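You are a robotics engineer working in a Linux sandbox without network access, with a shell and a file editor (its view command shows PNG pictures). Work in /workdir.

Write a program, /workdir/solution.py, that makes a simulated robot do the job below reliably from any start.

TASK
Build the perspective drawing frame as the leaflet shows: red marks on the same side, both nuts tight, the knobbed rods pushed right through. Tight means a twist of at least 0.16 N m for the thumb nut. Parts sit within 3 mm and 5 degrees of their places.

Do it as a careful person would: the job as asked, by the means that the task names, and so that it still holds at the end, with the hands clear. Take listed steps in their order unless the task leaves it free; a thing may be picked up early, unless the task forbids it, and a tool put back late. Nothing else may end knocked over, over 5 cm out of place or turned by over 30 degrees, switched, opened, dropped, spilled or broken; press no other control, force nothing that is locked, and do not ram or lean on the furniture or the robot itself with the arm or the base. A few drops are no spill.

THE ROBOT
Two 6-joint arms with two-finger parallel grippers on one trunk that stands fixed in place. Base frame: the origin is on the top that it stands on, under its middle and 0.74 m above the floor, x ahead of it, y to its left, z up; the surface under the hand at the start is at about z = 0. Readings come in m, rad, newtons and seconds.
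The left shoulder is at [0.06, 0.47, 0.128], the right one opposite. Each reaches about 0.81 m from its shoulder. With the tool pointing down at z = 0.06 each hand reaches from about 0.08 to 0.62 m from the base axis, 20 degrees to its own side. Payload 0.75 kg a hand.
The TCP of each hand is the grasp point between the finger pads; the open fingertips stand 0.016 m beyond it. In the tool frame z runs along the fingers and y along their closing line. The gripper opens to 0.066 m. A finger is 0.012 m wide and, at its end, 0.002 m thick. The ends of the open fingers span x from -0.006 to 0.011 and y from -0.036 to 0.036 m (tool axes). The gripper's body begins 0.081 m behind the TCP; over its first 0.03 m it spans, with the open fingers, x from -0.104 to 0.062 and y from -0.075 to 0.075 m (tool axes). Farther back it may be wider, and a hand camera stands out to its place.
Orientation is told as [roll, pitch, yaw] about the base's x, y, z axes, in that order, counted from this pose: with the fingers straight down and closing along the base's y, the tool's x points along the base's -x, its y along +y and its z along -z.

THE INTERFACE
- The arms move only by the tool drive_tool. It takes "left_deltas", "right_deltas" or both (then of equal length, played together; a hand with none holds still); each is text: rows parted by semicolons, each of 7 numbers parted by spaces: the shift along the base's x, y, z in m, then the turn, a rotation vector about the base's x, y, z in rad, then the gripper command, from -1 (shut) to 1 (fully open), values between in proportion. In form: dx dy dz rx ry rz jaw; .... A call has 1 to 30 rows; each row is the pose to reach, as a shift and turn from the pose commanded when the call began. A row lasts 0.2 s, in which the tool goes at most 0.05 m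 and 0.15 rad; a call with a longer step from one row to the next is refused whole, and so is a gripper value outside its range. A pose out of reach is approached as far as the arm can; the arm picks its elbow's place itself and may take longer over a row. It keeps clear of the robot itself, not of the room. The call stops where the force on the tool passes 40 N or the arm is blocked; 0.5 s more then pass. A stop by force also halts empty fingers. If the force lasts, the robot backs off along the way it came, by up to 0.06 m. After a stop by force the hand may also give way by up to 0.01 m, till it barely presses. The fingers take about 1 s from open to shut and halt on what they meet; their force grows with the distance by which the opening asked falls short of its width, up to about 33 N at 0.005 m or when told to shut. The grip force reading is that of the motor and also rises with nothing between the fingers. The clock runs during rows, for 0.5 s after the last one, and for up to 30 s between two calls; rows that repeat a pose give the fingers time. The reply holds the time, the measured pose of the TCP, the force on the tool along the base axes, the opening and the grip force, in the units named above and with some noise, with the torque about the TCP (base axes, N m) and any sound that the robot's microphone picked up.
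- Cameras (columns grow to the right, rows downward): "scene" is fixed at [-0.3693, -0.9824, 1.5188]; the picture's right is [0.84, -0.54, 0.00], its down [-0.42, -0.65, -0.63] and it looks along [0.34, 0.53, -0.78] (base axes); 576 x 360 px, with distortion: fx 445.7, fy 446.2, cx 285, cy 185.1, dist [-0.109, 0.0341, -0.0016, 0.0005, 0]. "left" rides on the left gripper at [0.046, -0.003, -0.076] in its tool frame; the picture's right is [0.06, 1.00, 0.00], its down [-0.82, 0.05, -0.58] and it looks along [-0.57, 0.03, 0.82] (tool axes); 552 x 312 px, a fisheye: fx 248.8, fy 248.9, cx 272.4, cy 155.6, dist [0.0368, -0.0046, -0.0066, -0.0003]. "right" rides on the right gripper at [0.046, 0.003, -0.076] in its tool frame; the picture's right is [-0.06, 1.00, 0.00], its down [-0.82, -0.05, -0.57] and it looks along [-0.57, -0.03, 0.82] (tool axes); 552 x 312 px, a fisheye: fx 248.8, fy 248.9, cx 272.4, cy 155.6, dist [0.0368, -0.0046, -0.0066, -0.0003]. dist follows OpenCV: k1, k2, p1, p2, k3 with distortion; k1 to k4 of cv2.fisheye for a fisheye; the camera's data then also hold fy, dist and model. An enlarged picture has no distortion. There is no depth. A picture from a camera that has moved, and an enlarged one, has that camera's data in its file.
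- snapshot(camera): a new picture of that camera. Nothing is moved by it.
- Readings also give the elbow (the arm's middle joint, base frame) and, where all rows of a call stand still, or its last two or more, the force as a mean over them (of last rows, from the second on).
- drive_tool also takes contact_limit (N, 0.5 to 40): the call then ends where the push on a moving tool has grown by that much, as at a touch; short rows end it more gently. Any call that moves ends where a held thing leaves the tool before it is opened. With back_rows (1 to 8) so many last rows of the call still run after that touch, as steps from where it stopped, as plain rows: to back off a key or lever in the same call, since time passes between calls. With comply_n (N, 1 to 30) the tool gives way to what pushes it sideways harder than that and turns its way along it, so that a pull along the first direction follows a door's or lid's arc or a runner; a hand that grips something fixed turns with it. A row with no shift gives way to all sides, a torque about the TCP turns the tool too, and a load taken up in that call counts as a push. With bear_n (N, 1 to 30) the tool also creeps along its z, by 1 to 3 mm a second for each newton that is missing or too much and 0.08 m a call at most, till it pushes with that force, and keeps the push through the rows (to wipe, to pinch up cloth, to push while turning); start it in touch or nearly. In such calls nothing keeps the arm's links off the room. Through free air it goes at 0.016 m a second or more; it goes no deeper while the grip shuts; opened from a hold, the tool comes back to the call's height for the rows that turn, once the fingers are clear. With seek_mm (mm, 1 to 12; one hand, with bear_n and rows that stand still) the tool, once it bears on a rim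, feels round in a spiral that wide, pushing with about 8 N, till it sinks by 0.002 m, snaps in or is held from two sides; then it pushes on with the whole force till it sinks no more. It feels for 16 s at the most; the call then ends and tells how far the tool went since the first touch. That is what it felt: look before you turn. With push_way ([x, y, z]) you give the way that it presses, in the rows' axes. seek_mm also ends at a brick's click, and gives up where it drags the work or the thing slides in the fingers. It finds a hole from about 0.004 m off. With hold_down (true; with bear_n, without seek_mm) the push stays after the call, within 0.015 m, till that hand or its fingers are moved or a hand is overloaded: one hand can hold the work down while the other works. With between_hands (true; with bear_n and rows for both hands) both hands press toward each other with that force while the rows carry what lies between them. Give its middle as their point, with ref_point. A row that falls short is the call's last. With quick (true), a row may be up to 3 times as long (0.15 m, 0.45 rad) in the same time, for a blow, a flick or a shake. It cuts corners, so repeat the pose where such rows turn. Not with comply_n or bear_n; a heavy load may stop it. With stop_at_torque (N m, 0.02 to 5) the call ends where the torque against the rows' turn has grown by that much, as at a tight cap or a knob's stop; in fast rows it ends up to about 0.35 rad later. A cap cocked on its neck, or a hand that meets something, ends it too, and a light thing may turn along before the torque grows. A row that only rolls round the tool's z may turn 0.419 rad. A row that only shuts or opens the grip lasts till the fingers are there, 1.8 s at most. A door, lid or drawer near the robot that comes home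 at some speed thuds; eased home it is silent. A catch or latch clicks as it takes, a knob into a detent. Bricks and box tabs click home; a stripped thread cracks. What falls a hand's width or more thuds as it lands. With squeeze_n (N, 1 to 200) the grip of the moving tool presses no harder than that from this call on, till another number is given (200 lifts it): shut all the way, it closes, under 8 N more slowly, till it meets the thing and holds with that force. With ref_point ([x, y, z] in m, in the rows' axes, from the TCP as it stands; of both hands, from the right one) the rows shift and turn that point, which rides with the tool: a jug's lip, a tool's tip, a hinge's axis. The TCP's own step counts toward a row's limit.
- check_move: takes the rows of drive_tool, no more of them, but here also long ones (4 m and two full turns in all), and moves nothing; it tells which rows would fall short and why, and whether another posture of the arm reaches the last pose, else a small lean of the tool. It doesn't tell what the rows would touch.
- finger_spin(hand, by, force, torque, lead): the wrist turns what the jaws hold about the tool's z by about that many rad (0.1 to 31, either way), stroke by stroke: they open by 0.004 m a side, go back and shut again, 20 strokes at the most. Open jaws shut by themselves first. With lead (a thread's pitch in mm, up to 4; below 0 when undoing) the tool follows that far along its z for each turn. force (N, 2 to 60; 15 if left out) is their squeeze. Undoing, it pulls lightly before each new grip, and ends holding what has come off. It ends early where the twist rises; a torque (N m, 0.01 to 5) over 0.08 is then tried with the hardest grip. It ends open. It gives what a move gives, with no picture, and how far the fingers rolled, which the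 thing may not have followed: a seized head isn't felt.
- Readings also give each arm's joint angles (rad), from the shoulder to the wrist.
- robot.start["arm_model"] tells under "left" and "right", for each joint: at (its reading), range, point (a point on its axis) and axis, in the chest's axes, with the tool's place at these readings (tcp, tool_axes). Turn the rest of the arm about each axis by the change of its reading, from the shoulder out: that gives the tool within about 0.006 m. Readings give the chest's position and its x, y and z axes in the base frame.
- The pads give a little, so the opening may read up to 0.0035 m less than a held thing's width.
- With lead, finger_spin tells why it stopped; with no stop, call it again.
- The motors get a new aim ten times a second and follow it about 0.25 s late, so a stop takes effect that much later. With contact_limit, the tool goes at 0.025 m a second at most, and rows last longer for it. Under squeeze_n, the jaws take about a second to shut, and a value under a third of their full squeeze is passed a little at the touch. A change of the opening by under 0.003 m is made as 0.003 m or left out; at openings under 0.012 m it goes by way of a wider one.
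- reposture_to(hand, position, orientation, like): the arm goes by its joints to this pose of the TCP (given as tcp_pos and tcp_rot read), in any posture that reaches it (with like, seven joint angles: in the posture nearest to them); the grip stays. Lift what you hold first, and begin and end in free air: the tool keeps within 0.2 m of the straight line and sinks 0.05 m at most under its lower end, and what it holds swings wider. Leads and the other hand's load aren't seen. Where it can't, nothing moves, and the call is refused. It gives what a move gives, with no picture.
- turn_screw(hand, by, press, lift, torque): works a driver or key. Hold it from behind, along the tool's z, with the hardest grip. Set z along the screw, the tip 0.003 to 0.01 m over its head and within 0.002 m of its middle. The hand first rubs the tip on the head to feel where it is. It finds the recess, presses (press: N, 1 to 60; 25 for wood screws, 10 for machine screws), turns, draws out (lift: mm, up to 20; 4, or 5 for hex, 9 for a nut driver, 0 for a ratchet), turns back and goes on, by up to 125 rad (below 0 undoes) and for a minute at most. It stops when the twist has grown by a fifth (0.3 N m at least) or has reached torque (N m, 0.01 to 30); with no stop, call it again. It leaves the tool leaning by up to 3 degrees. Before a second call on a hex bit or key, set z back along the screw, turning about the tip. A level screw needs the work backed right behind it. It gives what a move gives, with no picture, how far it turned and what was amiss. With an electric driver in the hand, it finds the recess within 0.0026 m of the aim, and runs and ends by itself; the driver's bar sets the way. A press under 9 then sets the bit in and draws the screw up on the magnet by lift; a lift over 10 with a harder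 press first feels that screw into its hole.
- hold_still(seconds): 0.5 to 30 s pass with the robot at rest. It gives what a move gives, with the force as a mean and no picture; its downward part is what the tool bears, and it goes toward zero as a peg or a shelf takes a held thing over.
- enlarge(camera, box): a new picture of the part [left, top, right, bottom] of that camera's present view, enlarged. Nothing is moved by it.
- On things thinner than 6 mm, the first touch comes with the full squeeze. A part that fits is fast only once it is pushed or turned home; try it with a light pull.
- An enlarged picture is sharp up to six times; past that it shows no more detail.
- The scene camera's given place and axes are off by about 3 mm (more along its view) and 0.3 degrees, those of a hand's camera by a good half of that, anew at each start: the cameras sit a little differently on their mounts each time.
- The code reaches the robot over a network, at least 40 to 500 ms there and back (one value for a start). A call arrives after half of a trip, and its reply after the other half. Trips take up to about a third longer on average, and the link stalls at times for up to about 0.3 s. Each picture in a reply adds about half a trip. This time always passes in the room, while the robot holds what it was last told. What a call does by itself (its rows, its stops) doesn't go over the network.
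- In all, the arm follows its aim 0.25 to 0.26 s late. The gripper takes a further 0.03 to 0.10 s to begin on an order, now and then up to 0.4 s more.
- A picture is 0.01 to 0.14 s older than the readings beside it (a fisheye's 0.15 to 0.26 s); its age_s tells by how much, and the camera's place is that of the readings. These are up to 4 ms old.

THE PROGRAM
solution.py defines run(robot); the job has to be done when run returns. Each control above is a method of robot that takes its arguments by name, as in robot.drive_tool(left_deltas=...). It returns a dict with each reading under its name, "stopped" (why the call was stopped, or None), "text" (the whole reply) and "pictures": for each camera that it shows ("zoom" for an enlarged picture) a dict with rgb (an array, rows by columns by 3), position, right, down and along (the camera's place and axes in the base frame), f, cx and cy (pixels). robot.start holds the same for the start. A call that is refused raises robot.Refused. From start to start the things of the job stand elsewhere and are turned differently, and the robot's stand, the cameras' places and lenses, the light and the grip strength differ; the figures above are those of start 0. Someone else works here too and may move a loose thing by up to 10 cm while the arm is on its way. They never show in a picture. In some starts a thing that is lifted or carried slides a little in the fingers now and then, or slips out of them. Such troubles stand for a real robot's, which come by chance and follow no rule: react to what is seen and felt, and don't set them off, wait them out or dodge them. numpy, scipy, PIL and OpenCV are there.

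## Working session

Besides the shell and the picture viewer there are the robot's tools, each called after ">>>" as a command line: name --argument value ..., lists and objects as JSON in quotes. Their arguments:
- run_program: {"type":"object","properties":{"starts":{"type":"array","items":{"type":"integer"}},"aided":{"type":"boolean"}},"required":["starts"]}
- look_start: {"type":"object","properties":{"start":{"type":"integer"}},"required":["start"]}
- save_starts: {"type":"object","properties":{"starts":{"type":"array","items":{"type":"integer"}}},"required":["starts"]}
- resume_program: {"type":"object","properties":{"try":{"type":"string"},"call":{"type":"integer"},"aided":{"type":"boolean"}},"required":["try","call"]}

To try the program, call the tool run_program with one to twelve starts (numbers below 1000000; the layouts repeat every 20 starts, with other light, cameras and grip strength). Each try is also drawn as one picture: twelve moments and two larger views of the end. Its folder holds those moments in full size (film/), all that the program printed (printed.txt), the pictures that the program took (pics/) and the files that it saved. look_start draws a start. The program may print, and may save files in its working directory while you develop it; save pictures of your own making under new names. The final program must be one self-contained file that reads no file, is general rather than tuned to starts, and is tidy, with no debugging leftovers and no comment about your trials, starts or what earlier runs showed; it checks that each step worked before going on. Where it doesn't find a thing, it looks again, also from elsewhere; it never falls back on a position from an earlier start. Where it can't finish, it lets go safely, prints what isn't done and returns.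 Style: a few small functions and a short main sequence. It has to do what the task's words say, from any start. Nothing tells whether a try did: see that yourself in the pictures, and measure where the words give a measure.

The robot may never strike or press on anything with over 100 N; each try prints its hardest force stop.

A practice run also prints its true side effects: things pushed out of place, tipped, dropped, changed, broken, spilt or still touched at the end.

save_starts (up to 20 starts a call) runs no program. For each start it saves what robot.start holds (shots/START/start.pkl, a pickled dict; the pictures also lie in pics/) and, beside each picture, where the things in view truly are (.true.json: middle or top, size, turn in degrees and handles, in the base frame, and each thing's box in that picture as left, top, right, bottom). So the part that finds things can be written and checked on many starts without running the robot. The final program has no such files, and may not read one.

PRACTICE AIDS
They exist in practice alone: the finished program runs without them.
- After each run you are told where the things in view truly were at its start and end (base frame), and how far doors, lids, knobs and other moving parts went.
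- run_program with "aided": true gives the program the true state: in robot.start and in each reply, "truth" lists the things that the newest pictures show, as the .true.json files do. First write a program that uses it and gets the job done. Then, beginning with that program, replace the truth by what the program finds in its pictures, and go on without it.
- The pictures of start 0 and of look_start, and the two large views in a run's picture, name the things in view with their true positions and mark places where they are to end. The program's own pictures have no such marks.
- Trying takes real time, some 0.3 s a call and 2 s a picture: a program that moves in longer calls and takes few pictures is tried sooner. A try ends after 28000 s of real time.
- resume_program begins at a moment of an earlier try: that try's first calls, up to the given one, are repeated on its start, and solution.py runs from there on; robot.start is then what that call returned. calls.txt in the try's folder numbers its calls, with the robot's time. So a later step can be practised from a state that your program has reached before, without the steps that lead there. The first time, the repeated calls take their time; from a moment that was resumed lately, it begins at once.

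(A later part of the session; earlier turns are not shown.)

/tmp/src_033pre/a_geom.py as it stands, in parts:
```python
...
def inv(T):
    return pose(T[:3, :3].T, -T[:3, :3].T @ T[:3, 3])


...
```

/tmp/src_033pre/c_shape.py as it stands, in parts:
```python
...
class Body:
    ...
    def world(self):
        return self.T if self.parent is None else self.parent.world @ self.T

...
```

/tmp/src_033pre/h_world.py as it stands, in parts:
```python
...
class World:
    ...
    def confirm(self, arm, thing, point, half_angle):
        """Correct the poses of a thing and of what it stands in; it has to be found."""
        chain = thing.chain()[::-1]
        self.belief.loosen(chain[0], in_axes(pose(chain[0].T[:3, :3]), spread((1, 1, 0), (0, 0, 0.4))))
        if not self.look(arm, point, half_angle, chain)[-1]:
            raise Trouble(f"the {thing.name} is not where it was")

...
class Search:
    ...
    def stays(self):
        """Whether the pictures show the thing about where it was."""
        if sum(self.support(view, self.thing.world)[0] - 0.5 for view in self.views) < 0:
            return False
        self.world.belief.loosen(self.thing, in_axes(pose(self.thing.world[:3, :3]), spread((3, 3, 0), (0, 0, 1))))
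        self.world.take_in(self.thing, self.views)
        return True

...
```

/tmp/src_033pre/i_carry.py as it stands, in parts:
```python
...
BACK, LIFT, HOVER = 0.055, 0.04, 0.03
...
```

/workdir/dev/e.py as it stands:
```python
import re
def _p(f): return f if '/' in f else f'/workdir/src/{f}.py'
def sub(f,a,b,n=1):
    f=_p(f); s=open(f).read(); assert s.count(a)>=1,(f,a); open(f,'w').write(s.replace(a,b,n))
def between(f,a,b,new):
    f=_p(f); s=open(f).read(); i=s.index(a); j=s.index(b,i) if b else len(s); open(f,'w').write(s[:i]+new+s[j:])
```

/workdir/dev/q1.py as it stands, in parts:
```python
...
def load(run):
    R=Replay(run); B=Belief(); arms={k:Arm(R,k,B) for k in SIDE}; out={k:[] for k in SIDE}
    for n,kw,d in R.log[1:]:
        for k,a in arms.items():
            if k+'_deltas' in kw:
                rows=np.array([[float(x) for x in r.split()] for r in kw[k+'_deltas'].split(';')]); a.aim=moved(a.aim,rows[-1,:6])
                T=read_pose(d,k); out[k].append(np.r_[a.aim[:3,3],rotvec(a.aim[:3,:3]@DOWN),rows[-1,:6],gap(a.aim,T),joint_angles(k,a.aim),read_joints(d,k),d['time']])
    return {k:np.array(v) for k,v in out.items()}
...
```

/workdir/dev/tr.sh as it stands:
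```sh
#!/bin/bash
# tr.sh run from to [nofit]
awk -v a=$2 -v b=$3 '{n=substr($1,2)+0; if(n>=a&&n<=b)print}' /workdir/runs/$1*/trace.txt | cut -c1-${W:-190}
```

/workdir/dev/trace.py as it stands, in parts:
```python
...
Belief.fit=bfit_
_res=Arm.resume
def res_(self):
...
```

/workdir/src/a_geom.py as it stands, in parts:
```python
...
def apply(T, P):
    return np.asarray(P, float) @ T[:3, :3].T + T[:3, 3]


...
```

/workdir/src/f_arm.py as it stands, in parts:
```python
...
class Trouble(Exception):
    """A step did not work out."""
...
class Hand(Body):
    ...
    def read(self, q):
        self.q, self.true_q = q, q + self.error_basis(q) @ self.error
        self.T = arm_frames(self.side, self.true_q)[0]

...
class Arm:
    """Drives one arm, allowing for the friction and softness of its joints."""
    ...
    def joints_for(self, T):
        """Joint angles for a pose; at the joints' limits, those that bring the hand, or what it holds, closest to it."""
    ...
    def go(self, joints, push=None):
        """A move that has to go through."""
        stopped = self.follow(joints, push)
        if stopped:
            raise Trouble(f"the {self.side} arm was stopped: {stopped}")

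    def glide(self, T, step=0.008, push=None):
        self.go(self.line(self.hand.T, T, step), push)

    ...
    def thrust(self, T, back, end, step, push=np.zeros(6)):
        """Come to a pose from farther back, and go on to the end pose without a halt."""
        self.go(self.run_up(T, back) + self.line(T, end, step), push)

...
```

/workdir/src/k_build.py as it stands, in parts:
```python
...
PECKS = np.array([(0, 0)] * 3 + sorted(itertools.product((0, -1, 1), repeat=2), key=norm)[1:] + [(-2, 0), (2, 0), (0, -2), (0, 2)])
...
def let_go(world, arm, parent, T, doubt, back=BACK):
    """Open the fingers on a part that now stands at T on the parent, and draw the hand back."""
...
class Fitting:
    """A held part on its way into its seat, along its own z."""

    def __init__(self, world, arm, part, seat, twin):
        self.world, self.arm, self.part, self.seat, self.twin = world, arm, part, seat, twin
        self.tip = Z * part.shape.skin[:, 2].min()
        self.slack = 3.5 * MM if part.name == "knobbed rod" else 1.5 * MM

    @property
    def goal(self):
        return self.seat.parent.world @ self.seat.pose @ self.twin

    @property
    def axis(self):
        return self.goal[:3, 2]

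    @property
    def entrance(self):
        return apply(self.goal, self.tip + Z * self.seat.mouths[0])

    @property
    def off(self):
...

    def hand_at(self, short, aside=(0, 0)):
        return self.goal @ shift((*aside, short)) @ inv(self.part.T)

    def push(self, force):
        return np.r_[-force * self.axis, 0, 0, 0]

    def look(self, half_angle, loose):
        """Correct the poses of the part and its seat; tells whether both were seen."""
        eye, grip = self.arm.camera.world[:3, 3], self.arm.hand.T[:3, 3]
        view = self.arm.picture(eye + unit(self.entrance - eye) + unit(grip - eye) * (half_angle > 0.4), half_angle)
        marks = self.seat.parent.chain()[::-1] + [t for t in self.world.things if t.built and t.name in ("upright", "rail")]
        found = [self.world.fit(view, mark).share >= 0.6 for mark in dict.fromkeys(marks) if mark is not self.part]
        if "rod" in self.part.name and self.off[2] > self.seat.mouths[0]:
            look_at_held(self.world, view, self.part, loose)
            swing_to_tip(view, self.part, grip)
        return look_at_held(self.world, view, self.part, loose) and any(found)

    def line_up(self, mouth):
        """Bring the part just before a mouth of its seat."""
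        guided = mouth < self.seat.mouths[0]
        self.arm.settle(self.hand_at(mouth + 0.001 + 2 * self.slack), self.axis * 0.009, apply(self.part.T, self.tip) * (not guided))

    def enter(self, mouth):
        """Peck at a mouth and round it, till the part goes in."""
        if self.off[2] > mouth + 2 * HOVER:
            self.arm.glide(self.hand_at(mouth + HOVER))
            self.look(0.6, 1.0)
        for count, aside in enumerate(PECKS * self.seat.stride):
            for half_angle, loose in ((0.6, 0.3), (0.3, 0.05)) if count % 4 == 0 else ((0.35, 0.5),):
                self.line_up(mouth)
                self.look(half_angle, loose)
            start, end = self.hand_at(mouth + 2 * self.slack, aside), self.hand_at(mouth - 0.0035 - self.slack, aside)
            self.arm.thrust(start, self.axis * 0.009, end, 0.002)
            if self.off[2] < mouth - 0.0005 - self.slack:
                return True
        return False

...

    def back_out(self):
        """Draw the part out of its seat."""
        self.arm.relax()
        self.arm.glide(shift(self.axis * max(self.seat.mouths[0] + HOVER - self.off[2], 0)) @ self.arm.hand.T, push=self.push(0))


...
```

```bash
cd /workdir; python3 - <<'E'
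import pickle,glob,re,collections
C=collections.Counter(); ex={}
for f in glob.glob('runs/02[5-9]*/log.pkl'):
    for k,(n,kw,r) in enumerate(pickle.load(open(f,'rb'))):
        for l in r.get('text','').split('\n'):
            if not re.match(r'(time|left_|right_|chest)',l):
                key=n+' '+re.sub(r'[-\d.]+','#',l)[:230]; C[key]+=1; ex.setdefault(key,(f[5:17],k))
for k,v in C.most_common(30): print(v,ex[k],k)
L=pickle.load(open('runs/028_start245/log.pkl','rb'))
for k in (405,406,407,408,441,442,445): print(k,L[k][2].get('right_joint angles'),L[k][2].get('right_tcp_pos'),L[k][2].get('right_tcp_rot'),[l for l in L[k][2]['text'].split('\n') if not re.match(r'(time|left_|right_|chest)',l)])
E
```

```text
3197 ('029_start276', 1) drive_tool left joints allow a turn about the tool's z of: [#, #]
2683 ('029_start276', 5) enlarge # times; it has an f, cx and cy of its own
2498 ('029_start276', 2) drive_tool right joints allow a turn about the tool's z of: [#, #]
2324 ('028_start244', 53) drive_tool stops so far: #, the hardest at # N
1543 ('029_start266', 64) drive_tool stops so far: #
40 ('028_start244', 53) drive_tool stopped in row # (left hand): the force on the tool passed its limit at # N (the readings are from after the stop); the commanded pose is now the measured one
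31 ('028_start248', 113) drive_tool stopped in row # (right hand): the force on the tool passed its limit at # N (the readings are from after the stop); the commanded pose is now the measured one
13 ('028_start248', 146) drive_tool stopped in row # (left hand): the arm was blocked; the commanded pose is now the measured one
13 ('028_start248', 174) drive_tool stopped in row # (left hand): the held thing left the tool; the commanded pose is now the measured one
8 ('028_start248', 643) drive_tool right hand out of reach, approached as far as the arm can: row # (row #: the arm is stretched; short by # m and # rad)
7 ('028_start248', 70) drive_tool stopped in row # (right hand): the arm was blocked; the commanded pose is now the measured one
6 ('029_start266', 64) drive_tool stopped in row # (right hand): the arm was blocked (hand on something outside); the commanded pose is now the measured one
6 ('028_start248', 524) drive_tool stopped in row # (right hand): the torque grew by the amount asked; the commanded pose is now the measured one
6 ('028_start240', 529) drive_tool left hand out of reach, approached as far as the arm can: row # (row #: joint # at its end (# is at the shoulder); short by # m and # rad)
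4 ('028_start245', 443) drive_tool right hand out of reach, approached as far as the arm can: row # (row #: the arm would meet the robot's body; short by # m and # rad)
3 ('028_start248', 669) drive_tool right hand out of reach, approached as far as the arm can: row # (row #: joint # at its end (# is at the shoulder); short by # m and # rad)
3 ('025_start211', 481) drive_tool stopped in row # (left hand): the torque grew by the amount asked; the commanded pose is now the measured one
1 ('028_start249', 58) drive_tool stopped in row # (right hand): the held thing left the tool; the commanded pose is now the measured one
1 ('028_start249', 223) drive_tool heard: thud, thud
1 ('028_start246', 422) drive_tool heard: thud
405 [0.908, -0.209, 0.0, 2.592, 0.267, 0.684, 1.979] [0.1695, -0.276, 0.0199] [-0.023, 0.189, -1.278] ["right joints allow a turn about the tool's z of: [1.047, -5.061]", 'stops so far: 4']
406 [0.908, -0.335, 0.0, 2.529, 0.209, 0.873, 2.054] [0.1689, -0.2786, 0.0592] [-0.023, 0.18, -1.279] ["right joints allow a turn about the tool's z of: [0.873, -5.061]", 'stops so far: 4']
407 [1.066, 0.302, 0.0, 1.122, 0.094, 1.559, 2.548] [0.2731, -0.0456, 0.2437] [0.012, 0.183, -1.475] ["right joints allow a turn about the tool's z of: [0.349, -5.585]", 'stops so far: 4']
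408 [1.11, 0.595, 0.0, 0.66, 0.075, 1.707, 2.686] [0.286, 0.0188, 0.2403] [0.014, 0.192, -1.558] ["right joints allow a turn about the tool's z of: [0.349, -5.76]", 'stops so far: 4']
441 [0.115, -0.382, 0.0, 2.456, 1.052, 1.627, 1.03] [0.1876, -0.2807, 0.2028] [-0.103, 1.15, -1.248] ["right joints allow a turn about the tool's z of: [1.92, -4.014]", 'stops so far: 4']
442 [0.113, 0.147, 0.0, 2.628, 1.192, 1.34, 0.37] [0.1983, -0.2726, 0.0677] [-0.023, 1.22, -1.207] ["right joints allow a turn about the tool's z of: [0.698, -3.316]", 'stops so far: 5, the hardest at 47 N', 'stopped in row 13 (right hand): the force on the tool passed its limit at 47 N (the readings are from after the stop); the commanded pose is now the measured one']
445 [0.129, 0.045, 0.0, 2.735, 1.243, 1.279, 0.374] [0.1769, -0.2721, 0.0691] [-0.014, 1.184, -1.252] ["right hand out of reach, approached as far as the arm can: row 1 (row 1: the arm would meet the robot's body; short by 0.005 m and 0.017 rad)", "right joints allow a turn about the tool's z of: [0.349, 0.0]", 'stops so far: 5, the hardest at 47 N']
```

```bash
cd /workdir; python3 - <<'E'
exec(open('/workdir/dev/e.py').read())
sub('k_build','''        self.tip = Z * part.shape.skin[:, 2].min()
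''','''        self.tip = Z * part.shape.skin[:, 2].min()
        self.foot = part.shape.skin[part.shape.skin[:, 2] < self.tip[2] + 1e-4]
''')
between('k_build','''    @property
    def off(self):''','    def hand_at','''    @property
    def short(self):
        """How far the part has yet to go, at the point of its foot that lags most."""
        return apply(inv(self.goal) @ self.part.world, self.foot)[:, 2].max() - self.tip[2]

''')
between('k_build','    def enter','    def back_out','''    def past(self, mouth):
        return self.short < mouth - self.slack

    def enter(self, mouth):
        """Peck at a mouth and round it, till the part goes in."""
        if self.short > mouth + 2 * HOVER:
            self.arm.glide(self.hand_at(mouth + HOVER))
            self.look(0.6, 1.0)
        for count, aside in enumerate(PECKS * self.seat.stride):
            for half_angle, loose in ((0.6, 0.3), (0.3, 0.05)) if count % 4 == 0 else ((0.35, 0.5),):
                self.line_up(mouth)
                self.look(half_angle, loose)
            start, end = self.hand_at(mouth + 2 * self.slack, aside), self.hand_at(mouth - 0.0035 - self.slack, aside)
            self.arm.thrust(start, self.axis * 0.009, end, 0.002)
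            if self.past(mouth - 0.0005):
                return True
        return False

    def wiggle(self, force, radius):
        """Circle under a push, so that the part frees itself where it has caught."""
        short, turns = self.short, np.linspace(0, 1, 24)
        ring = radius * np.minimum(4 * turns, 1)[:, None] * np.column_stack([np.cos(4.5 * math.pi * turns), np.sin(4.5 * math.pi * turns)])
        self.arm.go([self.arm.joints_for(self.hand_at(short, aside)) for aside in [*ring, ring[-1] / 2, (0, 0)]], self.push(force))

    def press_home(self):
        """Push the part in, freeing it where it catches; tells whether it is seen to be home."""
        for force, radius in ((3, 0), (5, 0), (6, 0.003), (6, 0.006), (9, 0.006), (9, 0.003), (12, 0)):
            if not all(self.past(mouth) or self.enter(mouth) for mouth in self.seat.mouths):
                return False
            if radius:
                self.wiggle(force - 1, radius)
            self.arm.glide(self.hand_at(0), 0.005, push=self.push(force))
            self.look(0.6, 1.0)
            if self.short < self.slack + 0.001 * (force > 3):
                return True
        return False

    def finish(self):
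        """Bring the part home, let go, and see that it stays."""
        if not self.press_home():
            raise Trouble(f"the {self.part.name} does not go into its seat")
        let_go(self.world, self.arm, self.seat.parent, self.seat.pose, self.seat.play)
        self.world.confirm(self.arm, self.part, self.entrance, 0.6)

''')
s=open('/workdir/src/k_build.py').read().replace('self.off[2]','self.short'); open('/workdir/src/k_build.py','w').write(s)
sub('/workdir/dev/trace.py',"_res=Arm.resume","Fitting.off=property(lambda s:apply(inv(s.goal)@s.part.world,s.tip)-s.tip)\n_res=Arm.resume")
sub('/workdir/dev/p1.py',"S.note=","S.Fitting.off=0; S.note=")
E
grep -n "\.off" src/*.py; cd dev; OMP_NUM_THREADS=1 timeout 550 python3 p1.py 5 | cut -c1-400; cd ..; dev/mk.sh dev/trace.py
```

```text
src/k_build.py:253:        note('   stroke', f1(fitting.off), 'op', arm.opening, 'tw %.2f' % arm.twist, 'height %.1f' % (height * 1e3), seated)
5 B(223,19,-91) 4s upr:l16/0.7 upr:l0/0.0 rod:l8/0.2 rod:l0/0.0 rod:l0/0.0 rai:r-12/2.1 nut:r0/2.1 nut:r0/2.1 >(190,-0,25) nut:l0/2.1 kno:r-45/2.1 kno:r-45/2.1 pos:l0/0.0 pee:l16/0.5 | 50s sim 668
```

>>> run_program --starts '[300,302,303,304,306,307,308,315,317,319]' --aided true

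```text
start 300: the program ran to its end; ended at 2034 s after 815 calls; force stops 0; side effects: none; picture: runs/033_start300/film.png
truly, at the start (base frame, m): weighted base board middle [0.271, -0.028, 0.019], turned 1.0 degrees; drilled upright middle [0.37, 0.285, 0.09], turned -91.0 degrees; drilled upright middle [0.369, 0.22, 0.09], turned -91.0 degrees; plain grid rod middle [0.298, 0.289, 0.085], turned -91.0 degrees; plain grid rod middle [0.297, 0.244, 0.085], turned -91.0 degrees; plain grid rod middle [0.296, 0.199, 0.085], turned -91.0 degrees; sight post middle [0.213, 0.323, 0.031], turned -69.0 degrees; peep sight middle [0.297, 0.151, 0.043], turned -91.0 degrees; knobbed grid rod middle [0.34, -0.386, 0.02], turned 170.0 degrees; knobbed grid rod middle [0.389, -0.394, 0.02], turned 170.0 degrees; head rail middle [0.145, -0.246, 0.008], turned 132.0 degrees; thumb nut middle [0.443, -0.135, 0.009], turned 166.0 degrees; thumb nut middle [0.472, -0.278, 0.009], turned -139.0 degrees; drilled stand middle [0.334, 0.215, 0.015], turned -91.0 degrees; notched rest middle [0.365, -0.387, 0.012], turned -99.0 degrees; leaflet middle [0.622, -0.149, 0.133], turned -95.0 degrees
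truly, at the end (base frame, m): weighted base board middle [0.218, -0.033, 0.019], turned -97.0 degrees; drilled upright middle [0.272, -0.131, 0.097], turned -99.0 degrees; drilled upright middle [0.293, 0.05, 0.097], turned -99.0 degrees; plain grid rod middle [0.292, -0.042, 0.092], turned -52.0 degrees; plain grid rod middle [0.297, -0.002, 0.092], turned 130.0 degrees; plain grid rod middle [0.288, -0.081, 0.092], turned -164.0 degrees; sight post middle [0.213, 0.323, 0.031], turned -69.0 degrees; peep sight middle [0.297, 0.151, 0.043], turned -91.0 degrees; knobbed grid rod middle [0.28, -0.08, 0.076], turned 179.0 degrees; knobbed grid rod middle [0.388, -0.394, 0.02], turned 170.0 degrees; head rail middle [0.286, -0.041, 0.165], turned -96.0 degrees; thumb nut middle [0.293, 0.05, 0.181], turned -82.0 degrees; thumb nut middle [0.272, -0.131, 0.181], turned -89.0 degrees; notched rest middle [0.364, -0.387, 0.012], turned -99.0 degrees; drilled stand middle [0.333, 0.215, 0.015], turned -91.0 degrees
Not done: the knobbed rod is not where it was

start 302: the program ran to its end; ended at 1731 s after 651 calls; force stops 0; side effects: none; picture: runs/033_start302/film.png
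truly, at the start (base frame, m): weighted base board middle [0.334, -0.016, 0.019], turned -81.0 degrees; drilled upright middle [0.275, 0.359, 0.09], turned -57.0 degrees; drilled upright middle [0.31, 0.305, 0.09], turned -57.0 degrees; plain grid rod middle [0.213, 0.322, 0.085], turned -57.0 degrees; plain grid rod middle [0.237, 0.285, 0.085], turned -57.0 degrees; plain grid rod middle [0.262, 0.247, 0.085], turned -57.0 degrees; sight post middle [0.508, 0.033, 0.031], turned 1.0 degrees; peep sight middle [0.29, 0.208, 0.043], turned -57.0 degrees; knobbed grid rod middle [0.334, -0.307, 0.02], turned -171.0 degrees; knobbed grid rod middle [0.384, -0.299, 0.02], turned -171.0 degrees; head rail middle [0.118, -0.235, 0.008], turned 95.0 degrees; thumb nut middle [0.468, -0.188, 0.009], turned 154.0 degrees; thumb nut middle [0.505, -0.277, 0.009], turned 102.0 degrees; notched rest middle [0.359, -0.3, 0.012], turned -81.0 degrees; drilled stand middle [0.284, 0.282, 0.015], turned -57.0 degrees; leaflet middle [0.643, -0.002, 0.133], turned -91.0 degrees
truly, at the end (base frame, m): weighted base board middle [0.22, 0.007, 0.019], turned -101.0 degrees; drilled upright middle [0.268, -0.095, 0.097], turned -100.0 degrees; drilled upright middle [0.301, 0.084, 0.097], turned -101.0 degrees; plain grid rod middle [0.287, -0.046, 0.092], turned -113.0 degrees; plain grid rod middle [0.301, 0.033, 0.092], turned -97.0 degrees; plain grid rod middle [0.294, -0.007, 0.092], turned -104.0 degrees; sight post middle [0.508, 0.033, 0.031], turned 1.0 degrees; peep sight middle [0.29, 0.208, 0.043], turned -57.0 degrees; knobbed grid rod middle [0.334, -0.307, 0.02], turned -171.0 degrees; knobbed grid rod middle [0.384, -0.299, 0.02], turned -171.0 degrees; head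 rail middle [0.288, -0.006, 0.165], turned -100.0 degrees; thumb nut middle [0.467, -0.189, 0.009], turned 147.0 degrees; thumb nut middle [0.153, -0.209, 0.009], turned 156.0 degrees; drilled stand middle [0.284, 0.282, 0.015], turned -57.0 degrees; notched rest middle [0.359, -0.3, 0.012], turned -81.0 degrees
Not done: the nut or its seat cannot be seen

start 303: the program ran to its end; ended at 1906 s after 713 calls; force stops 1, the hardest at 40 N; side effects: none; picture: runs/033_start303/film.png
truly, at the start (base frame, m): weighted base board middle [0.384, 0.043, 0.019], turned 177.0 degrees; drilled upright middle [0.252, 0.345, 0.09], turned -90.0 degrees; drilled upright middle [0.252, 0.28, 0.09], turned -90.0 degrees; plain grid rod middle [0.18, 0.348, 0.085], turned -90.0 degrees; plain grid rod middle [0.18, 0.303, 0.085], turned -90.0 degrees; plain grid rod middle [0.18, 0.258, 0.085], turned -90.0 degrees; sight post middle [0.47, 0.186, 0.031], turned 11.0 degrees; peep sight middle [0.183, 0.21, 0.043], turned -90.0 degrees; knobbed grid rod middle [0.315, -0.229, 0.02], turned -177.0 degrees; knobbed grid rod middle [0.365, -0.225, 0.02], turned -177.0 degrees; head rail middle [0.178, -0.237, 0.008], turned -140.0 degrees; thumb nut middle [0.427, -0.106, 0.009], turned 26.0 degrees; thumb nut middle [0.542, -0.184, 0.009], turned -160.0 degrees; notched rest middle [0.339, -0.224, 0.012], turned -86.0 degrees; drilled stand middle [0.217, 0.275, 0.015], turned -90.0 degrees; leaflet middle [0.645, 0.146, 0.133], turned -91.0 degrees
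truly, at the end (base frame, m): weighted base board middle [0.208, 0.038, 0.019], turned -94.0 degrees; drilled upright middle [0.266, -0.057, 0.097], turned -96.0 degrees; drilled upright middle [0.279, 0.124, 0.097], turned -94.0 degrees; plain grid rod middle [0.283, 0.033, 0.092], turned -82.0 degrees; plain grid rod middle [0.285, 0.073, 0.092], turned -89.0 degrees; plain grid rod middle [0.28, -0.007, 0.092], turned 176.0 degrees; sight post middle [0.47, 0.186, 0.031], turned 11.0 degrees; peep sight middle [0.182, 0.21, 0.043], turned -90.0 degrees; knobbed grid rod middle [0.315, -0.229, 0.02], turned -177.0 degrees; knobbed grid rod middle [0.365, -0.225, 0.02], turned -177.0 degrees; head rail middle [0.277, 0.033, 0.165], turned -93.0 degrees; thumb nut middle [0.266, -0.057, 0.181], turned 68.0 degrees; thumb nut middle [0.185, 0.103, 0.036], turned 3.0 degrees; drilled stand middle [0.217, 0.275, 0.015], turned -90.0 degrees; notched rest middle [0.339, -0.224, 0.012], turned -86.0 degrees
Not done: lost: nut

start 304: the program ran to its end; ended at 1469 s after 603 calls; force stops 2, the hardest at 40 N; side effects: none; picture: runs/033_start304/film.png
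truly, at the start (base frame, m): weighted base board middle [0.226, 0.078, 0.019], turned -28.0 degrees; drilled upright middle [0.293, 0.442, 0.09], turned -55.0 degrees; drilled upright middle [0.33, 0.389, 0.09], turned -55.0 degrees; plain grid rod middle [0.232, 0.403, 0.085], turned -55.0 degrees; plain grid rod middle [0.258, 0.366, 0.085], turned -55.0 degrees; plain grid rod middle [0.283, 0.329, 0.085], turned -55.0 degrees; sight post middle [0.444, 0.126, 0.031], turned -110.0 degrees; peep sight middle [0.312, 0.291, 0.043], turned -55.0 degrees; knobbed grid rod middle [0.31, -0.225, 0.02], turned 175.0 degrees; knobbed grid rod middle [0.36, -0.229, 0.02], turned 175.0 degrees; head rail middle [0.186, -0.225, 0.008], turned -108.0 degrees; thumb nut middle [0.454, -0.097, 0.009], turned -21.0 degrees; thumb nut middle [0.519, -0.143, 0.009], turned -116.0 degrees; leaflet middle [0.586, 0.153, 0.133], turned -89.0 degrees; notched rest middle [0.335, -0.224, 0.012], turned -95.0 degrees; drilled stand middle [0.304, 0.365, 0.015], turned -55.0 degrees
truly, at the end (base frame, m): weighted base board middle [0.227, 0.02, 0.019], turned -88.0 degrees; drilled upright middle [0.296, -0.068, 0.097], turned -89.0 degrees; drilled upright middle [0.288, 0.113, 0.097], turned -89.0 degrees; plain grid rod middle [0.304, -0.017, 0.092], turned -91.0 degrees; plain grid rod middle [0.302, 0.023, 0.092], turned -113.0 degrees; plain grid rod middle [0.3, 0.063, 0.092], turned -86.0 degrees; sight post middle [0.152, 0.017, 0.042], turned 92.0 degrees; peep sight middle [0.152, 0.017, 0.085], turned -88.0 degrees; knobbed grid rod middle [0.292, 0.018, 0.116], turned 179.0 degrees; knobbed grid rod middle [0.292, 0.018, 0.076], turned 179.0 degrees; head rail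 middle [0.295, 0.022, 0.165], turned -88.0 degrees; thumb nut middle [0.296, -0.068, 0.181], turned -1.0 degrees; thumb nut middle [0.288, 0.113, 0.182], turned 174.0 degrees; drilled stand middle [0.304, 0.366, 0.015], turned -55.0 degrees; notched rest middle [0.334, -0.224, 0.012], turned -95.0 degrees

start 306: the program ran to its end; ended at 1736 s after 685 calls; force stops 0; side effects: none; picture: runs/033_start306/film.png
truly, at the start (base frame, m): weighted base board middle [0.361, -0.023, 0.019], turned -89.0 degrees; drilled upright middle [0.412, 0.36, 0.09], turned -82.0 degrees; drilled upright middle [0.422, 0.295, 0.09], turned -82.0 degrees; plain grid rod middle [0.341, 0.352, 0.085], turned -82.0 degrees; plain grid rod middle [0.347, 0.308, 0.085], turned -82.0 degrees; plain grid rod middle [0.353, 0.263, 0.085], turned -82.0 degrees; sight post middle [0.183, -0.083, 0.031], turned 15.0 degrees; peep sight middle [0.362, 0.216, 0.043], turned -82.0 degrees; knobbed grid rod middle [0.362, -0.316, 0.02], turned -173.0 degrees; knobbed grid rod middle [0.411, -0.309, 0.02], turned -173.0 degrees; head rail middle [0.099, -0.204, 0.008], turned -69.0 degrees; thumb nut middle [0.533, -0.322, 0.009], turned 93.0 degrees; notched rest middle [0.386, -0.31, 0.012], turned -82.0 degrees; drilled stand middle [0.388, 0.285, 0.015], turned -82.0 degrees; leaflet middle [0.64, -0.068, 0.133], turned -88.0 degrees
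truly, at the end (base frame, m): weighted base board middle [0.226, 0.021, 0.019], turned -90.0 degrees; drilled upright middle [0.29, -0.071, 0.097], turned -90.0 degrees; drilled upright middle [0.291, 0.111, 0.097], turned -91.0 degrees; plain grid rod middle [0.301, -0.019, 0.092], turned 142.0 degrees; plain grid rod middle [0.301, 0.061, 0.092], turned -49.0 degrees; plain grid rod middle [0.301, 0.021, 0.092], turned -114.0 degrees; sight post middle [0.168, -0.15, 0.031], turned 180.0 degrees; peep sight middle [0.362, 0.216, 0.043], turned -82.0 degrees; knobbed grid rod middle [0.362, -0.316, 0.02], turned -173.0 degrees; knobbed grid rod middle [0.411, -0.309, 0.02], turned -173.0 degrees; head rail middle [0.294, 0.021, 0.165], turned -90.0 degrees; thumb nut middle [0.499, -0.174, 0.009], turned -58.0 degrees; thumb nut middle [0.286, -0.08, 0.183], turned 168.0 degrees; drilled stand middle [0.387, 0.285, 0.015], turned -82.0 degrees; notched rest middle [0.386, -0.31, 0.012], turned -82.0 degrees
Not done: lost: nut

start 307: the program ran to its end; ended at 1733 s after 679 calls; force stops 0; side effects: none; picture: runs/033_start307/film.png
truly, at the start (base frame, m): weighted base board middle [0.247, 0.069, 0.019], turned -13.0 degrees; drilled upright middle [0.474, 0.381, 0.09], turned -104.0 degrees; drilled upright middle [0.459, 0.318, 0.09], turned -104.0 degrees; plain grid rod middle [0.405, 0.401, 0.085], turned -104.0 degrees; plain grid rod middle [0.394, 0.358, 0.085], turned -104.0 degrees; plain grid rod middle [0.383, 0.314, 0.085], turned -104.0 degrees; sight post middle [0.258, 0.476, 0.031], turned -57.0 degrees; peep sight middle [0.374, 0.267, 0.043], turned -104.0 degrees; knobbed grid rod middle [0.339,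 -0.227, 0.02], turned -156.0 degrees; knobbed grid rod middle [0.385, -0.206, 0.02], turned -156.0 degrees; head rail middle [0.146, -0.204, 0.008], turned 105.0 degrees; thumb nut middle [0.46, -0.04, 0.009], turned 31.0 degrees; thumb nut middle [0.476, -0.103, 0.009], turned 148.0 degrees; notched rest middle [0.361, -0.214, 0.012], turned -65.0 degrees; drilled stand middle [0.423, 0.322, 0.015], turned -104.0 degrees; leaflet middle [0.652, 0.062, 0.133], turned -89.0 degrees
truly, at the end (base frame, m): weighted base board middle [0.232, 0.04, 0.019], turned -100.0 degrees; drilled upright middle [0.281, -0.061, 0.097], turned -100.0 degrees; drilled upright middle [0.311, 0.119, 0.097], turned -99.0 degrees; plain grid rod middle [0.306, 0.028, 0.092], turned -100.0 degrees; plain grid rod middle [0.299, -0.012, 0.092], turned -54.0 degrees; plain grid rod middle [0.313, 0.067, 0.092], turned 15.0 degrees; sight post middle [0.258, 0.476, 0.031], turned -57.0 degrees; peep sight middle [0.373, 0.267, 0.043], turned -104.0 degrees; knobbed grid rod middle [0.339, -0.227, 0.02], turned -156.0 degrees; knobbed grid rod middle [0.385, -0.206, 0.02], turned -156.0 degrees; head rail middle [0.3, 0.028, 0.165], turned -100.0 degrees; thumb nut middle [0.341, 0.334, 0.011], turned 19.0 degrees; thumb nut middle [0.281, -0.061, 0.181], turned -175.0 degrees; drilled stand middle [0.423, 0.322, 0.015], turned -104.0 degrees; notched rest middle [0.361, -0.214, 0.012], turned -65.0 degrees
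Not done: lost: nut

start 308: the program ran to its end; ended at 1547 s after 617 calls; force stops 0; side effects: none; picture: runs/033_start308/film.png
truly, at the start (base frame, m): weighted base board middle [0.371, -0.044, 0.019], turned 10.0 degrees; drilled upright middle [0.404, 0.27, 0.09], turned -91.0 degrees; drilled upright middle [0.403, 0.205, 0.09], turned -91.0 degrees; plain grid rod middle [0.332, 0.274, 0.085], turned -91.0 degrees; plain grid rod middle [0.332, 0.229, 0.085], turned -91.0 degrees; plain grid rod middle [0.331, 0.184, 0.085], turned -91.0 degrees; sight post middle [0.182, 0.154, 0.031], turned -60.0 degrees; peep sight middle [0.332, 0.136, 0.043], turned -91.0 degrees; knobbed grid rod middle [0.315, -0.37, 0.02], turned 176.0 degrees; knobbed grid rod middle [0.365, -0.373, 0.02], turned 176.0 degrees; head rail middle [0.219, -0.334, 0.008], turned -79.0 degrees; thumb nut middle [0.477, -0.239, 0.009], turned -95.0 degrees; thumb nut middle [0.605, -0.367, 0.009], turned -73.0 degrees; drilled stand middle [0.368, 0.2, 0.015], turned -91.0 degrees; notched rest middle [0.34, -0.368, 0.012], turned -93.0 degrees; leaflet middle [0.651, -0.052, 0.133], turned -91.0 degrees
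truly, at the end (base frame, m): weighted base board middle [0.186, 0.003, 0.019], turned -77.0 degrees; drilled upright middle [0.27, -0.071, 0.097], turned -79.0 degrees; drilled upright middle [0.23, 0.106, 0.097], turned -79.0 degrees; plain grid rod middle [0.268, -0.02, 0.092], turned -78.0 degrees; plain grid rod middle [0.259, 0.019, 0.092], turned -74.0 degrees; plain grid rod middle [0.251, 0.059, 0.092], turned -74.0 degrees; sight post middle [0.113, -0.014, 0.042], turned -77.0 degrees; peep sight middle [0.113, -0.014, 0.085], turned -77.0 degrees; knobbed grid rod middle [0.251, 0.012, 0.076], turned -172.0 degrees; knobbed grid rod middle [0.251, 0.012, 0.116], turned -172.0 degrees; head rail middle [0.254, 0.018, 0.165], turned -77.0 degrees; thumb nut middle [0.27, -0.071, 0.182], turned -43.0 degrees; thumb nut middle [0.23, 0.105, 0.182], turned -125.0 degrees; notched rest middle [0.34, -0.368, 0.012], turned -93.0 degrees; drilled stand middle [0.367, 0.2, 0.015], turned -91.0 degrees

start 315: the program ran to its end; ended at 1826 s after 697 calls; force stops 0; side effects: none; picture: runs/033_start315/film.png
truly, at the start (base frame, m): weighted base board middle [0.205, 0.03, 0.019], turned -90.0 degrees; drilled upright middle [0.318, 0.339, 0.09], turned -127.0 degrees; drilled upright middle [0.279, 0.287, 0.09], turned -127.0 degrees; plain grid rod middle [0.263, 0.385, 0.085], turned -127.0 degrees; plain grid rod middle [0.236, 0.349, 0.085], turned -127.0 degrees; plain grid rod middle [0.208, 0.313, 0.085], turned -127.0 degrees; sight post middle [0.349, 0.417, 0.008], turned -29.0 degrees; peep sight middle [0.181, 0.273, 0.043], turned -127.0 degrees; knobbed grid rod middle [0.18, -0.216, 0.02], turned 157.0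 degrees; knobbed grid rod middle [0.227, -0.235, 0.02], turned 157.0 degrees; head rail middle [0.036, -0.248, 0.008], turned 61.0 degrees; thumb nut middle [0.343, 0.005, 0.009], turned 93.0 degrees; thumb nut middle [0.342, -0.225, 0.009], turned 147.0 degrees; leaflet middle [0.489, 0.044, 0.133], turned -90.0 degrees; drilled stand middle [0.248, 0.304, 0.015], turned -127.0 degrees; notched rest middle [0.205, -0.223, 0.012], turned -112.0 degrees
truly, at the end (base frame, m): weighted base board middle [0.208, 0.051, 0.019], turned -84.0 degrees; drilled upright middle [0.282, -0.032, 0.101], turned -86.0 degrees; drilled upright middle [0.264, 0.149, 0.098], turned -86.0 degrees; plain grid rod middle [0.279, 0.099, 0.092], turned -27.0 degrees; plain grid rod middle [0.283, 0.059, 0.092], turned -81.0 degrees; plain grid rod middle [0.287, 0.02, 0.092], turned -84.0 degrees; sight post middle [0.349, 0.417, 0.008], turned -29.0 degrees; peep sight middle [0.181, 0.274, 0.043], turned -127.0 degrees; knobbed grid rod middle [0.18, -0.216, 0.02], turned 157.0 degrees; knobbed grid rod middle [0.279, 0.023, 0.075], turned -78.0 degrees; head rail middle [0.277, 0.06, 0.167], turned -84.0 degrees; thumb nut middle [0.264, 0.15, 0.182], turned -163.0 degrees; thumb nut middle [0.282, -0.03, 0.185], turned -157.0 degrees; drilled stand middle [0.248, 0.304, 0.015], turned -127.0 degrees; notched rest middle [0.204, -0.223, 0.012], turned -112.0 degrees
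Not done: the knobbed rod is not where it was

start 317: the program ran to its end; ended at 1536 s after 569 calls; force stops 1, the hardest at 40 N; side effects: none; picture: runs/033_start317/film.png
truly, at the start (base frame, m): weighted base board middle [0.357, -0.127, 0.019], turned -82.0 degrees; drilled upright middle [0.417, 0.246, 0.09], turned -88.0 degrees; drilled upright middle [0.419, 0.181, 0.09], turned -88.0 degrees; plain grid rod middle [0.344, 0.247, 0.085], turned -88.0 degrees; plain grid rod middle [0.346, 0.202, 0.085], turned -88.0 degrees; plain grid rod middle [0.347, 0.157, 0.085], turned -88.0 degrees; sight post middle [0.238, 0.137, 0.031], turned 110.0 degrees; peep sight middle [0.351, 0.109, 0.043], turned -88.0 degrees; knobbed grid rod middle [0.302, -0.395, 0.02], turned 167.0 degrees; knobbed grid rod middle [0.351, -0.406, 0.02], turned 167.0 degrees; head rail middle [0.12, -0.185, 0.008], turned 135.0 degrees; thumb nut middle [0.579, -0.403, 0.009], turned 21.0 degrees; thumb nut middle [0.506, -0.466, 0.009], turned 51.0 degrees; notched rest middle [0.327, -0.398, 0.012], turned -102.0 degrees; drilled stand middle [0.384, 0.175, 0.015], turned -88.0 degrees; leaflet middle [0.615, -0.082, 0.133], turned -83.0 degrees
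truly, at the end (base frame, m): weighted base board middle [0.192, -0.02, 0.019], turned -82.0 degrees; drilled upright middle [0.269, -0.101, 0.097], turned -82.0 degrees; drilled upright middle [0.244, 0.079, 0.097], turned -82.0 degrees; plain grid rod middle [0.272, -0.049, 0.092], turned -105.0 degrees; plain grid rod middle [0.266, -0.009, 0.092], turned -82.0 degrees; plain grid rod middle [0.261, 0.031, 0.092], turned -80.0 degrees; sight post middle [0.232, 0.174, 0.031], turned 45.0 degrees; peep sight middle [0.35, 0.109, 0.043], turned -88.0 degrees; knobbed grid rod middle [0.302, -0.395, 0.02], turned 167.0 degrees; knobbed grid rod middle [0.351, -0.406, 0.02], turned 167.0 degrees; head rail middle [0.26, -0.011, 0.165], turned -82.0 degrees; thumb nut middle [0.27, -0.101, 0.182], turned 139.0 degrees; thumb nut middle [0.506, -0.466, 0.009], turned 51.0 degrees; notched rest middle [0.327, -0.398, 0.012], turned -102.0 degrees; drilled stand middle [0.383, 0.176, 0.015], turned -88.0 degrees
Not done: lost: nut

start 319: the program ran to its end; ended at 1514 s after 659 calls; force stops 0; side effects: none; picture: runs/033_start319/film.png
truly, at the start (base frame, m): weighted base board middle [0.384, -0.003, 0.019], turned -173.0 degrees; drilled upright middle [0.411, 0.327, 0.09], turned -85.0 degrees; drilled upright middle [0.416, 0.262, 0.09], turned -85.0 degrees; plain grid rod middle [0.339, 0.324, 0.085], turned -85.0 degrees; plain grid rod middle [0.342, 0.279, 0.085], turned -85.0 degrees; plain grid rod middle [0.346, 0.234, 0.085], turned -85.0 degrees; sight post middle [0.36, 0.414, 0.011], turned 66.0 degrees; peep sight middle [0.352, 0.187, 0.043], turned -85.0 degrees; knobbed grid rod middle [0.414, -0.329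, 0.02], turned -178.0 degrees; knobbed grid rod middle [0.464, -0.326, 0.02], turned -178.0 degrees; head rail middle [0.285, -0.263, 0.008], turned 76.0 degrees; thumb nut middle [0.49, -0.154, 0.009], turned -156.0 degrees; thumb nut middle [0.521, -0.327, 0.009], turned -156.0 degrees; drilled stand middle [0.381, 0.254, 0.015], turned -85.0 degrees; notched rest middle [0.439, -0.324, 0.012], turned -87.0 degrees; leaflet middle [0.645, -0.018, 0.133], turned -91.0 degrees
truly, at the end (base frame, m): weighted base board middle [0.216, 0.005, 0.019], turned -91.0 degrees; drilled upright middle [0.28, -0.087, 0.097], turned -92.0 degrees; drilled upright middle [0.282, 0.094, 0.097], turned -91.0 degrees; plain grid rod middle [0.29, -0.036, 0.092], turned -155.0 degrees; plain grid rod middle [0.29, 0.004, 0.092], turned -114.0 degrees; plain grid rod middle [0.291, 0.044, 0.092], turned 28.0 degrees; sight post middle [0.141, 0.005, 0.042], turned -91.0 degrees; peep sight middle [0.14, 0.005, 0.085], turned -91.0 degrees; knobbed grid rod middle [0.281, -0.002, 0.076], turned 176.0 degrees; knobbed grid rod middle [0.281, -0.002, 0.116], turned 175.0 degrees; head rail middle [0.285, 0.004, 0.165], turned -90.0 degrees; thumb nut middle [0.282, 0.094, 0.182], turned -108.0 degrees; thumb nut middle [0.28, -0.087, 0.181], turned -102.0 degrees; drilled stand middle [0.38, 0.255, 0.015], turned -86.0 degrees; notched rest middle [0.439, -0.324, 0.012], turned -87.0 degrees
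```

```bash
cd /workdir; for d in runs/033*; do echo == $d; grep "TROUBLE\|GONE\|NOT FOUND\|INSPECT\|Error\|TOO HIGH\|REFUSED\|OUT OF" $d/trace.txt | awk '{k=$1; if(k!=l)print; l=k}' | cut -c1-135 | head -8; done; cat runs/033*/trace.txt | grep -o "sag([^)]*)" | tr -d 'sag()' | python3 -c "
import sys,numpy as np
A=np.loadtxt(sys.stdin); print(np.percentile(A,[1,10,50,90,99],axis=0))"
```

```text
== runs/033_start300
[361 1007s] TROUBLE in fetch the nut is not where it was
[389 1060s] stays -> nut GONE
[492 1364s] TROUBLE in install the nut is not where it was
[647 1687s] TROUBLE in push_home the knobbed rod does not go into its seat
[681 1756s] TROUBLE in fetch the knobbed rod is not where it was
[714 1823s] TROUBLE in fetch the knobbed rod is not where it was
[747 1890s] TROUBLE in fetch the knobbed rod is not where it was
[781 1960s] TROUBLE in fetch the knobbed rod is not where it was
== runs/033_start302
[30 51s] finds -> leaflet NOT FOUND
[68 210s] finds -> leaflet NOT FOUND
[253 622s] TROUBLE in install the nut is not where it was
[282 673s] stays -> nut GONE
[296 740s] finds -> nut NOT FOUND
[322 796s] stays -> nut GONE
[332 851s] finds -> nut NOT FOUND
[359 895s] stays -> nut GONE
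== runs/033_start303
[430 1123s] TROUBLE in install the nut is not where it was
[457 1172s] stays -> nut GONE
[483 1250s] stays -> nut GONE
[486 1280s] finds -> nut NOT FOUND
[513 1328s] stays -> nut GONE
[539 1404s] stays -> nut GONE
[542 1431s] finds -> nut NOT FOUND
[569 1478s] stays -> nut GONE
== runs/033_start304
[601 1459s] INSPECT upr(-0.4 0.3 0.2) upr(0.2 -0.1 0.1) rod(-0.6 0.2 -0.0) rod(0.3 -0.0 0.0) rod(0.2 -0.4 -0.0) pee(0.2 0.3 0.7) kno(-0
== runs/033_start306
[242 614s] TROUBLE in install the rail does not go into its seat
[270 668s] TROUBLE in install the rail does not go into its seat
[354 852s] TROUBLE in install the nut is not where it was
[383 906s] stays -> nut GONE
[387 932s] finds -> nut NOT FOUND
[413 994s] stays -> nut GONE
[417 1014s] finds -> nut NOT FOUND
[445 1067s] stays -> nut GONE
== runs/033_start307
[396 966s] TROUBLE in install the nut is not where it was
[423 1013s] stays -> nut GONE
[449 1088s] stays -> nut GONE
[451 1110s] finds -> nut NOT FOUND
[480 1163s] stays -> nut GONE
[506 1238s] stays -> nut GONE
[508 1265s] finds -> nut NOT FOUND
[537 1318s] stays -> nut GONE
== runs/033_start308
[616 1539s] INSPECT upr(-0.2 0.0 0.1) upr(0.1 -0.0 0.1) rod(-0.5 0.2 -0.0) rod(-0.6 -0.2 -0.0) rod(0.0 0.2 -0.0) pee(0.1 -0.3 0.1) kno(
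== runs/033_start315
[45 170s] finds -> post NOT FOUND
[517 1386s] TROUBLE in push_home the knobbed rod does not go into its seat
[548 1462s] TROUBLE in fetch the knobbed rod is not where it was
[603 1594s] TROUBLE in push_home the knobbed rod is not where it was
[634 1669s] TROUBLE in fetch the knobbed rod is not where it was
[665 1744s] TROUBLE in fetch the knobbed rod is not where it was
[696 1820s] TROUBLE in fetch the knobbed rod is not where it was
== runs/033_start317
[271 758s] TROUBLE in fetch the nut is not where it was
[300 816s] stays -> nut GONE
[325 899s] TROUBLE in install the nut is not where it was
[354 956s] stays -> nut GONE
[379 1034s] TROUBLE in install the nut is not where it was
[408 1090s] stays -> nut GONE
[412 1114s] finds -> nut NOT FOUND
[438 1178s] stays -> nut GONE
== runs/033_start319
[657 1505s] INSPECT upr(-0.2 0.2 0.2) upr(0.2 -0.1 0.2) rod(-0.6 -0.3 -0.0) rod(-0.3 -0.3 -0.0) rod(3.1 2.9 -0.1) pee(-0.0 -0.2 0.2) kn
[[ -9.   -7.  -13.   -8.2  -9.  -15. ]
 [ -4.   -4.   -6.   -4.   -4.   -6. ]
 [  0.    0.   -1.   -1.    1.    0. ]
 [  3.    4.    5.    2.    5.    4. ]
 [  8.    8.   12.    5.   11.   10. ]]
```

```bash
cd /workdir; cat dev/tru2.py; W=150 dev/tr.sh 033_start302 238 254 | cut -c1-150; python3 dev/tru2.py 033_start302 nut,upright 244 253 | cut -c1-200
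```

```text
"""tru2.py run names from to: truth in the board's frame after every call"""
import sys,pickle,glob,numpy as np
L=pickle.load(open(glob.glob(f'/workdir/runs/{sys.argv[1]}*')[0]+'/log.pkl','rb')); B=None; last=None
for k,(n,kw,d) in enumerate(L):
    tr=d.get('truth') or []
    for t in tr:
        if 'board' in t['name']: B=t
    if int(sys.argv[3])<=k<=int(sys.argv[4]):
        c,s=np.cos(np.radians(B['yaw'])),np.sin(np.radians(B['yaw'])); out=[]
        for t in tr:
            if any(w in t['name'] for w in sys.argv[2].split(',')):
                p=(np.array(t['centre'])-[*B['centre'][:2],0])*1e3; q=(c*p[0]+s*p[1],-s*p[0]+c*p[1],p[2])
                if abs(q[0])<300 and abs(q[1])<150: out.append(f"{t['name'].split()[0][:3]}({q[0]:.0f} {q[1]:.0f} {q[2]:.0f} t{t['tilt']} y{t['yaw']-B['yaw']:.0f})")
        line=f"{B['centre'][:2]} {B['yaw']} "+' '.join(out)
        if out and line!=last: print(k,n[0],line)
        last=line
[238 588s]    r n7 to (502.5 -275.6 61.6) miss (-0.5 -0.6 -2.3)(-0.1 0.2 -0.0) F(0.2 0.1 -2.7) op 21.1 sag(1 4 -1 -2 1 -2) 
[239 593s]    r n18 to (263.0 -96.7 233.3) miss (1.2 -1.2 0.3)(0.1 -0.1 -0.3) F(0.0 -0.5 -3.4) op 21.1 sag(-2 1 3 -2 -2 -1) 
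[240 593s]    fit@240 board 0.91x111 moved (1.3 2.1 1.3)(0.3 -0.1 -0.0) 
[240 593s]    fit@240 upright 0.38x11 moved (0.0 -0.0 -0.1)(0.0 0.0 -0.0) REJECTED
[240 593s]    fit@240 upright 0.00x0 moved (0.0 0.0 0.0)(0.0 0.0 0.0) REJECTED
[240 593s]    fit@240 rail 0.93x179 moved (0.9 -0.2 -0.6)(0.3 0.7 0.0) 
[240 593s]    fit@240 nut 0.91x94 moved (1.4 1.2 -2.0)(2.5 -2.7 0.0) 
[240 593s] look -> True off (-0.3 -1.6 36.5)(-2.8 -2.4 -0.2)
[241 596s]    r n9 to (262.6 -97.4 209.4) miss (-1.1 1.2 1.5)(0.0 -0.1 0.6) F(4.0 6.3 2.0) op 21.1 sag(1 2 -1 -3 0 -4) 
[242 598s]    r n8 to (262.6 -97.4 209.4) miss (-0.1 -0.0 -0.1)(-0.0 0.2 -0.2) F(3.2 6.0 2.7) op 21.1 sag(0 2 -2 -1 1 -3) 
[242 598s] line_up -> (-0.1 0.2 12.4)
[243 598s]    fit@243 board 1.00x112 moved (0.1 0.1 -0.2)(-0.0 -0.0 0.0) 
[243 598s]    fit@243 upright 0.08x3 moved (0.0 -0.0 -0.0)(-0.0 -0.0 -0.0) REJECTED
[243 598s]    fit@243 upright 0.00x0 moved (0.0 0.0 0.0)(0.0 0.0 0.0) REJECTED
[243 598s]    fit@243 rail 0.81x142 moved (0.1 0.1 -0.1)(0.0 0.1 0.0) 
[243 598s]    fit@243 nut 0.89x93 moved (-0.1 -0.1 -0.2)(0.1 -0.1 -0.0) 
[243 598s] look -> True off (-0.3 0.4 12.4)(0.0 -0.1 -0.2)
[244 601s]    r n8 to (262.7 -97.3 209.6) miss (-0.3 -0.1 0.7)(0.2 -0.0 -0.1) F(4.2 5.8 2.2) op 21.1 sag(0 1 -0 -0 -0 -2) 
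[244 601s] line_up -> (-0.1 0.3 13.3)
[245 601s]    fit@245 board 1.00x36 moved (-0.1 0.2 -0.1)(0.0 0.0 0.0) 
[245 601s]    fit@245 upright 0.00x0 moved (0.0 0.0 0.0)(0.0 0.0 0.0) REJECTED
[245 601s]    fit@245 upright 0.00x0 moved (0.0 0.0 0.0)(0.0 0.0 0.0) REJECTED
[245 601s]    fit@245 rail 0.66x55 moved (0.2 0.0 -0.2)(0.0 0.0 0.0) 
[245 601s]    fit@245 nut 0.81x216 moved (-0.2 -0.0 -0.1)(0.2 0.1 -0.1) 
[245 601s] look -> True off (-0.2 0.6 13.3)(0.0 -0.4 -0.2)
[246 605s]    r n14 to (262.9 -97.2 200.8) miss (-0.7 -0.4 6.6)(0.6 -0.6 -0.1) F(3.0 5.4 6.3) op 21.1 push 
[246 605s] peck nut (-0.1 0.4 6.6)
[248 614s]    stroke (0.8 3.1 10.3) op 0.0218 tw 0.06 height 5.9 None
[249 615s]    r n1 to (261.4 -97.5 207.5) miss (-0.3 -0.6 -0.1)(-0.2 0.1 0.0) F(-0.2 -1.7 -0.9) op 21.8 push 
[251 618s]    r n4 to (262.2 -96.4 227.3) miss (-0.5 -0.5 -1.2)(-0.1 0.1 0.1) F(-2.9 -4.9 -2.6) op 39.4 sag(0 1 5 -0 -3 -2) 
[253 622s]    fit@253 board 1.00x61 moved (-0.4 0.8 0.4)(0.1 -0.0 0.3) 
[253 622s]    fit@253 upright 0.17x2 moved (-0.0 0.0 0.0)(-0.0 -0.0 0.0) REJECTED
[253 622s]    fit@253 nut 0.08x127 moved (0.3 0.2 -0.4)(-0.1 0.1 -0.0) REJECTED
[253 622s] TROUBLE in install the nut is not where it was
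[253 622s] recover keep=True
[254 623s]    l n2 to (198.6 421.8 290.1) miss (-0.1 0.0 0.1)(-0.0 -0.0 0.0) F(0.7 -0.4 -0.8) op 21.8 sag(-8 -3 1 2 1 -3) 
244 d [0.22, 0.007] -101.0 dri(91 66 97 t0 y0) dri(-91 65 97 t0 y1) thu(92 65 193 t2 y-60)
246 d [0.22, 0.007] -101.0 dri(91 66 97 t0 y0) dri(-91 65 97 t0 y1) thu(92 65 190 t1 y-60)
247 d [0.22, 0.007] -101.0 dri(90 65 97 t0 y0) dri(-91 65 97 t0 y1) thu(92 65 190 t1 y-60)
248 d [0.22, 0.007] -101.0 dri(91 67 97 t0 y1) dri(-91 65 97 t0 y0) thu(93 64 190 t2 y-21)
249 d [0.22, 0.007] -101.0 dri(91 67 97 t0 y1) dri(-91 65 97 t0 y0) thu(93 63 190 t2 y-21)
250 d [0.22, 0.007] -101.0 dri(91 67 97 t0 y1) dri(-91 65 97 t0 y0) thu(204 -34 11 t83 y-37)
251 d [0.22, 0.007] -101.0 dri(91 67 97 t0 y1) dri(-91 65 97 t0 y0) thu(225 -25 9 t180 y257)
```

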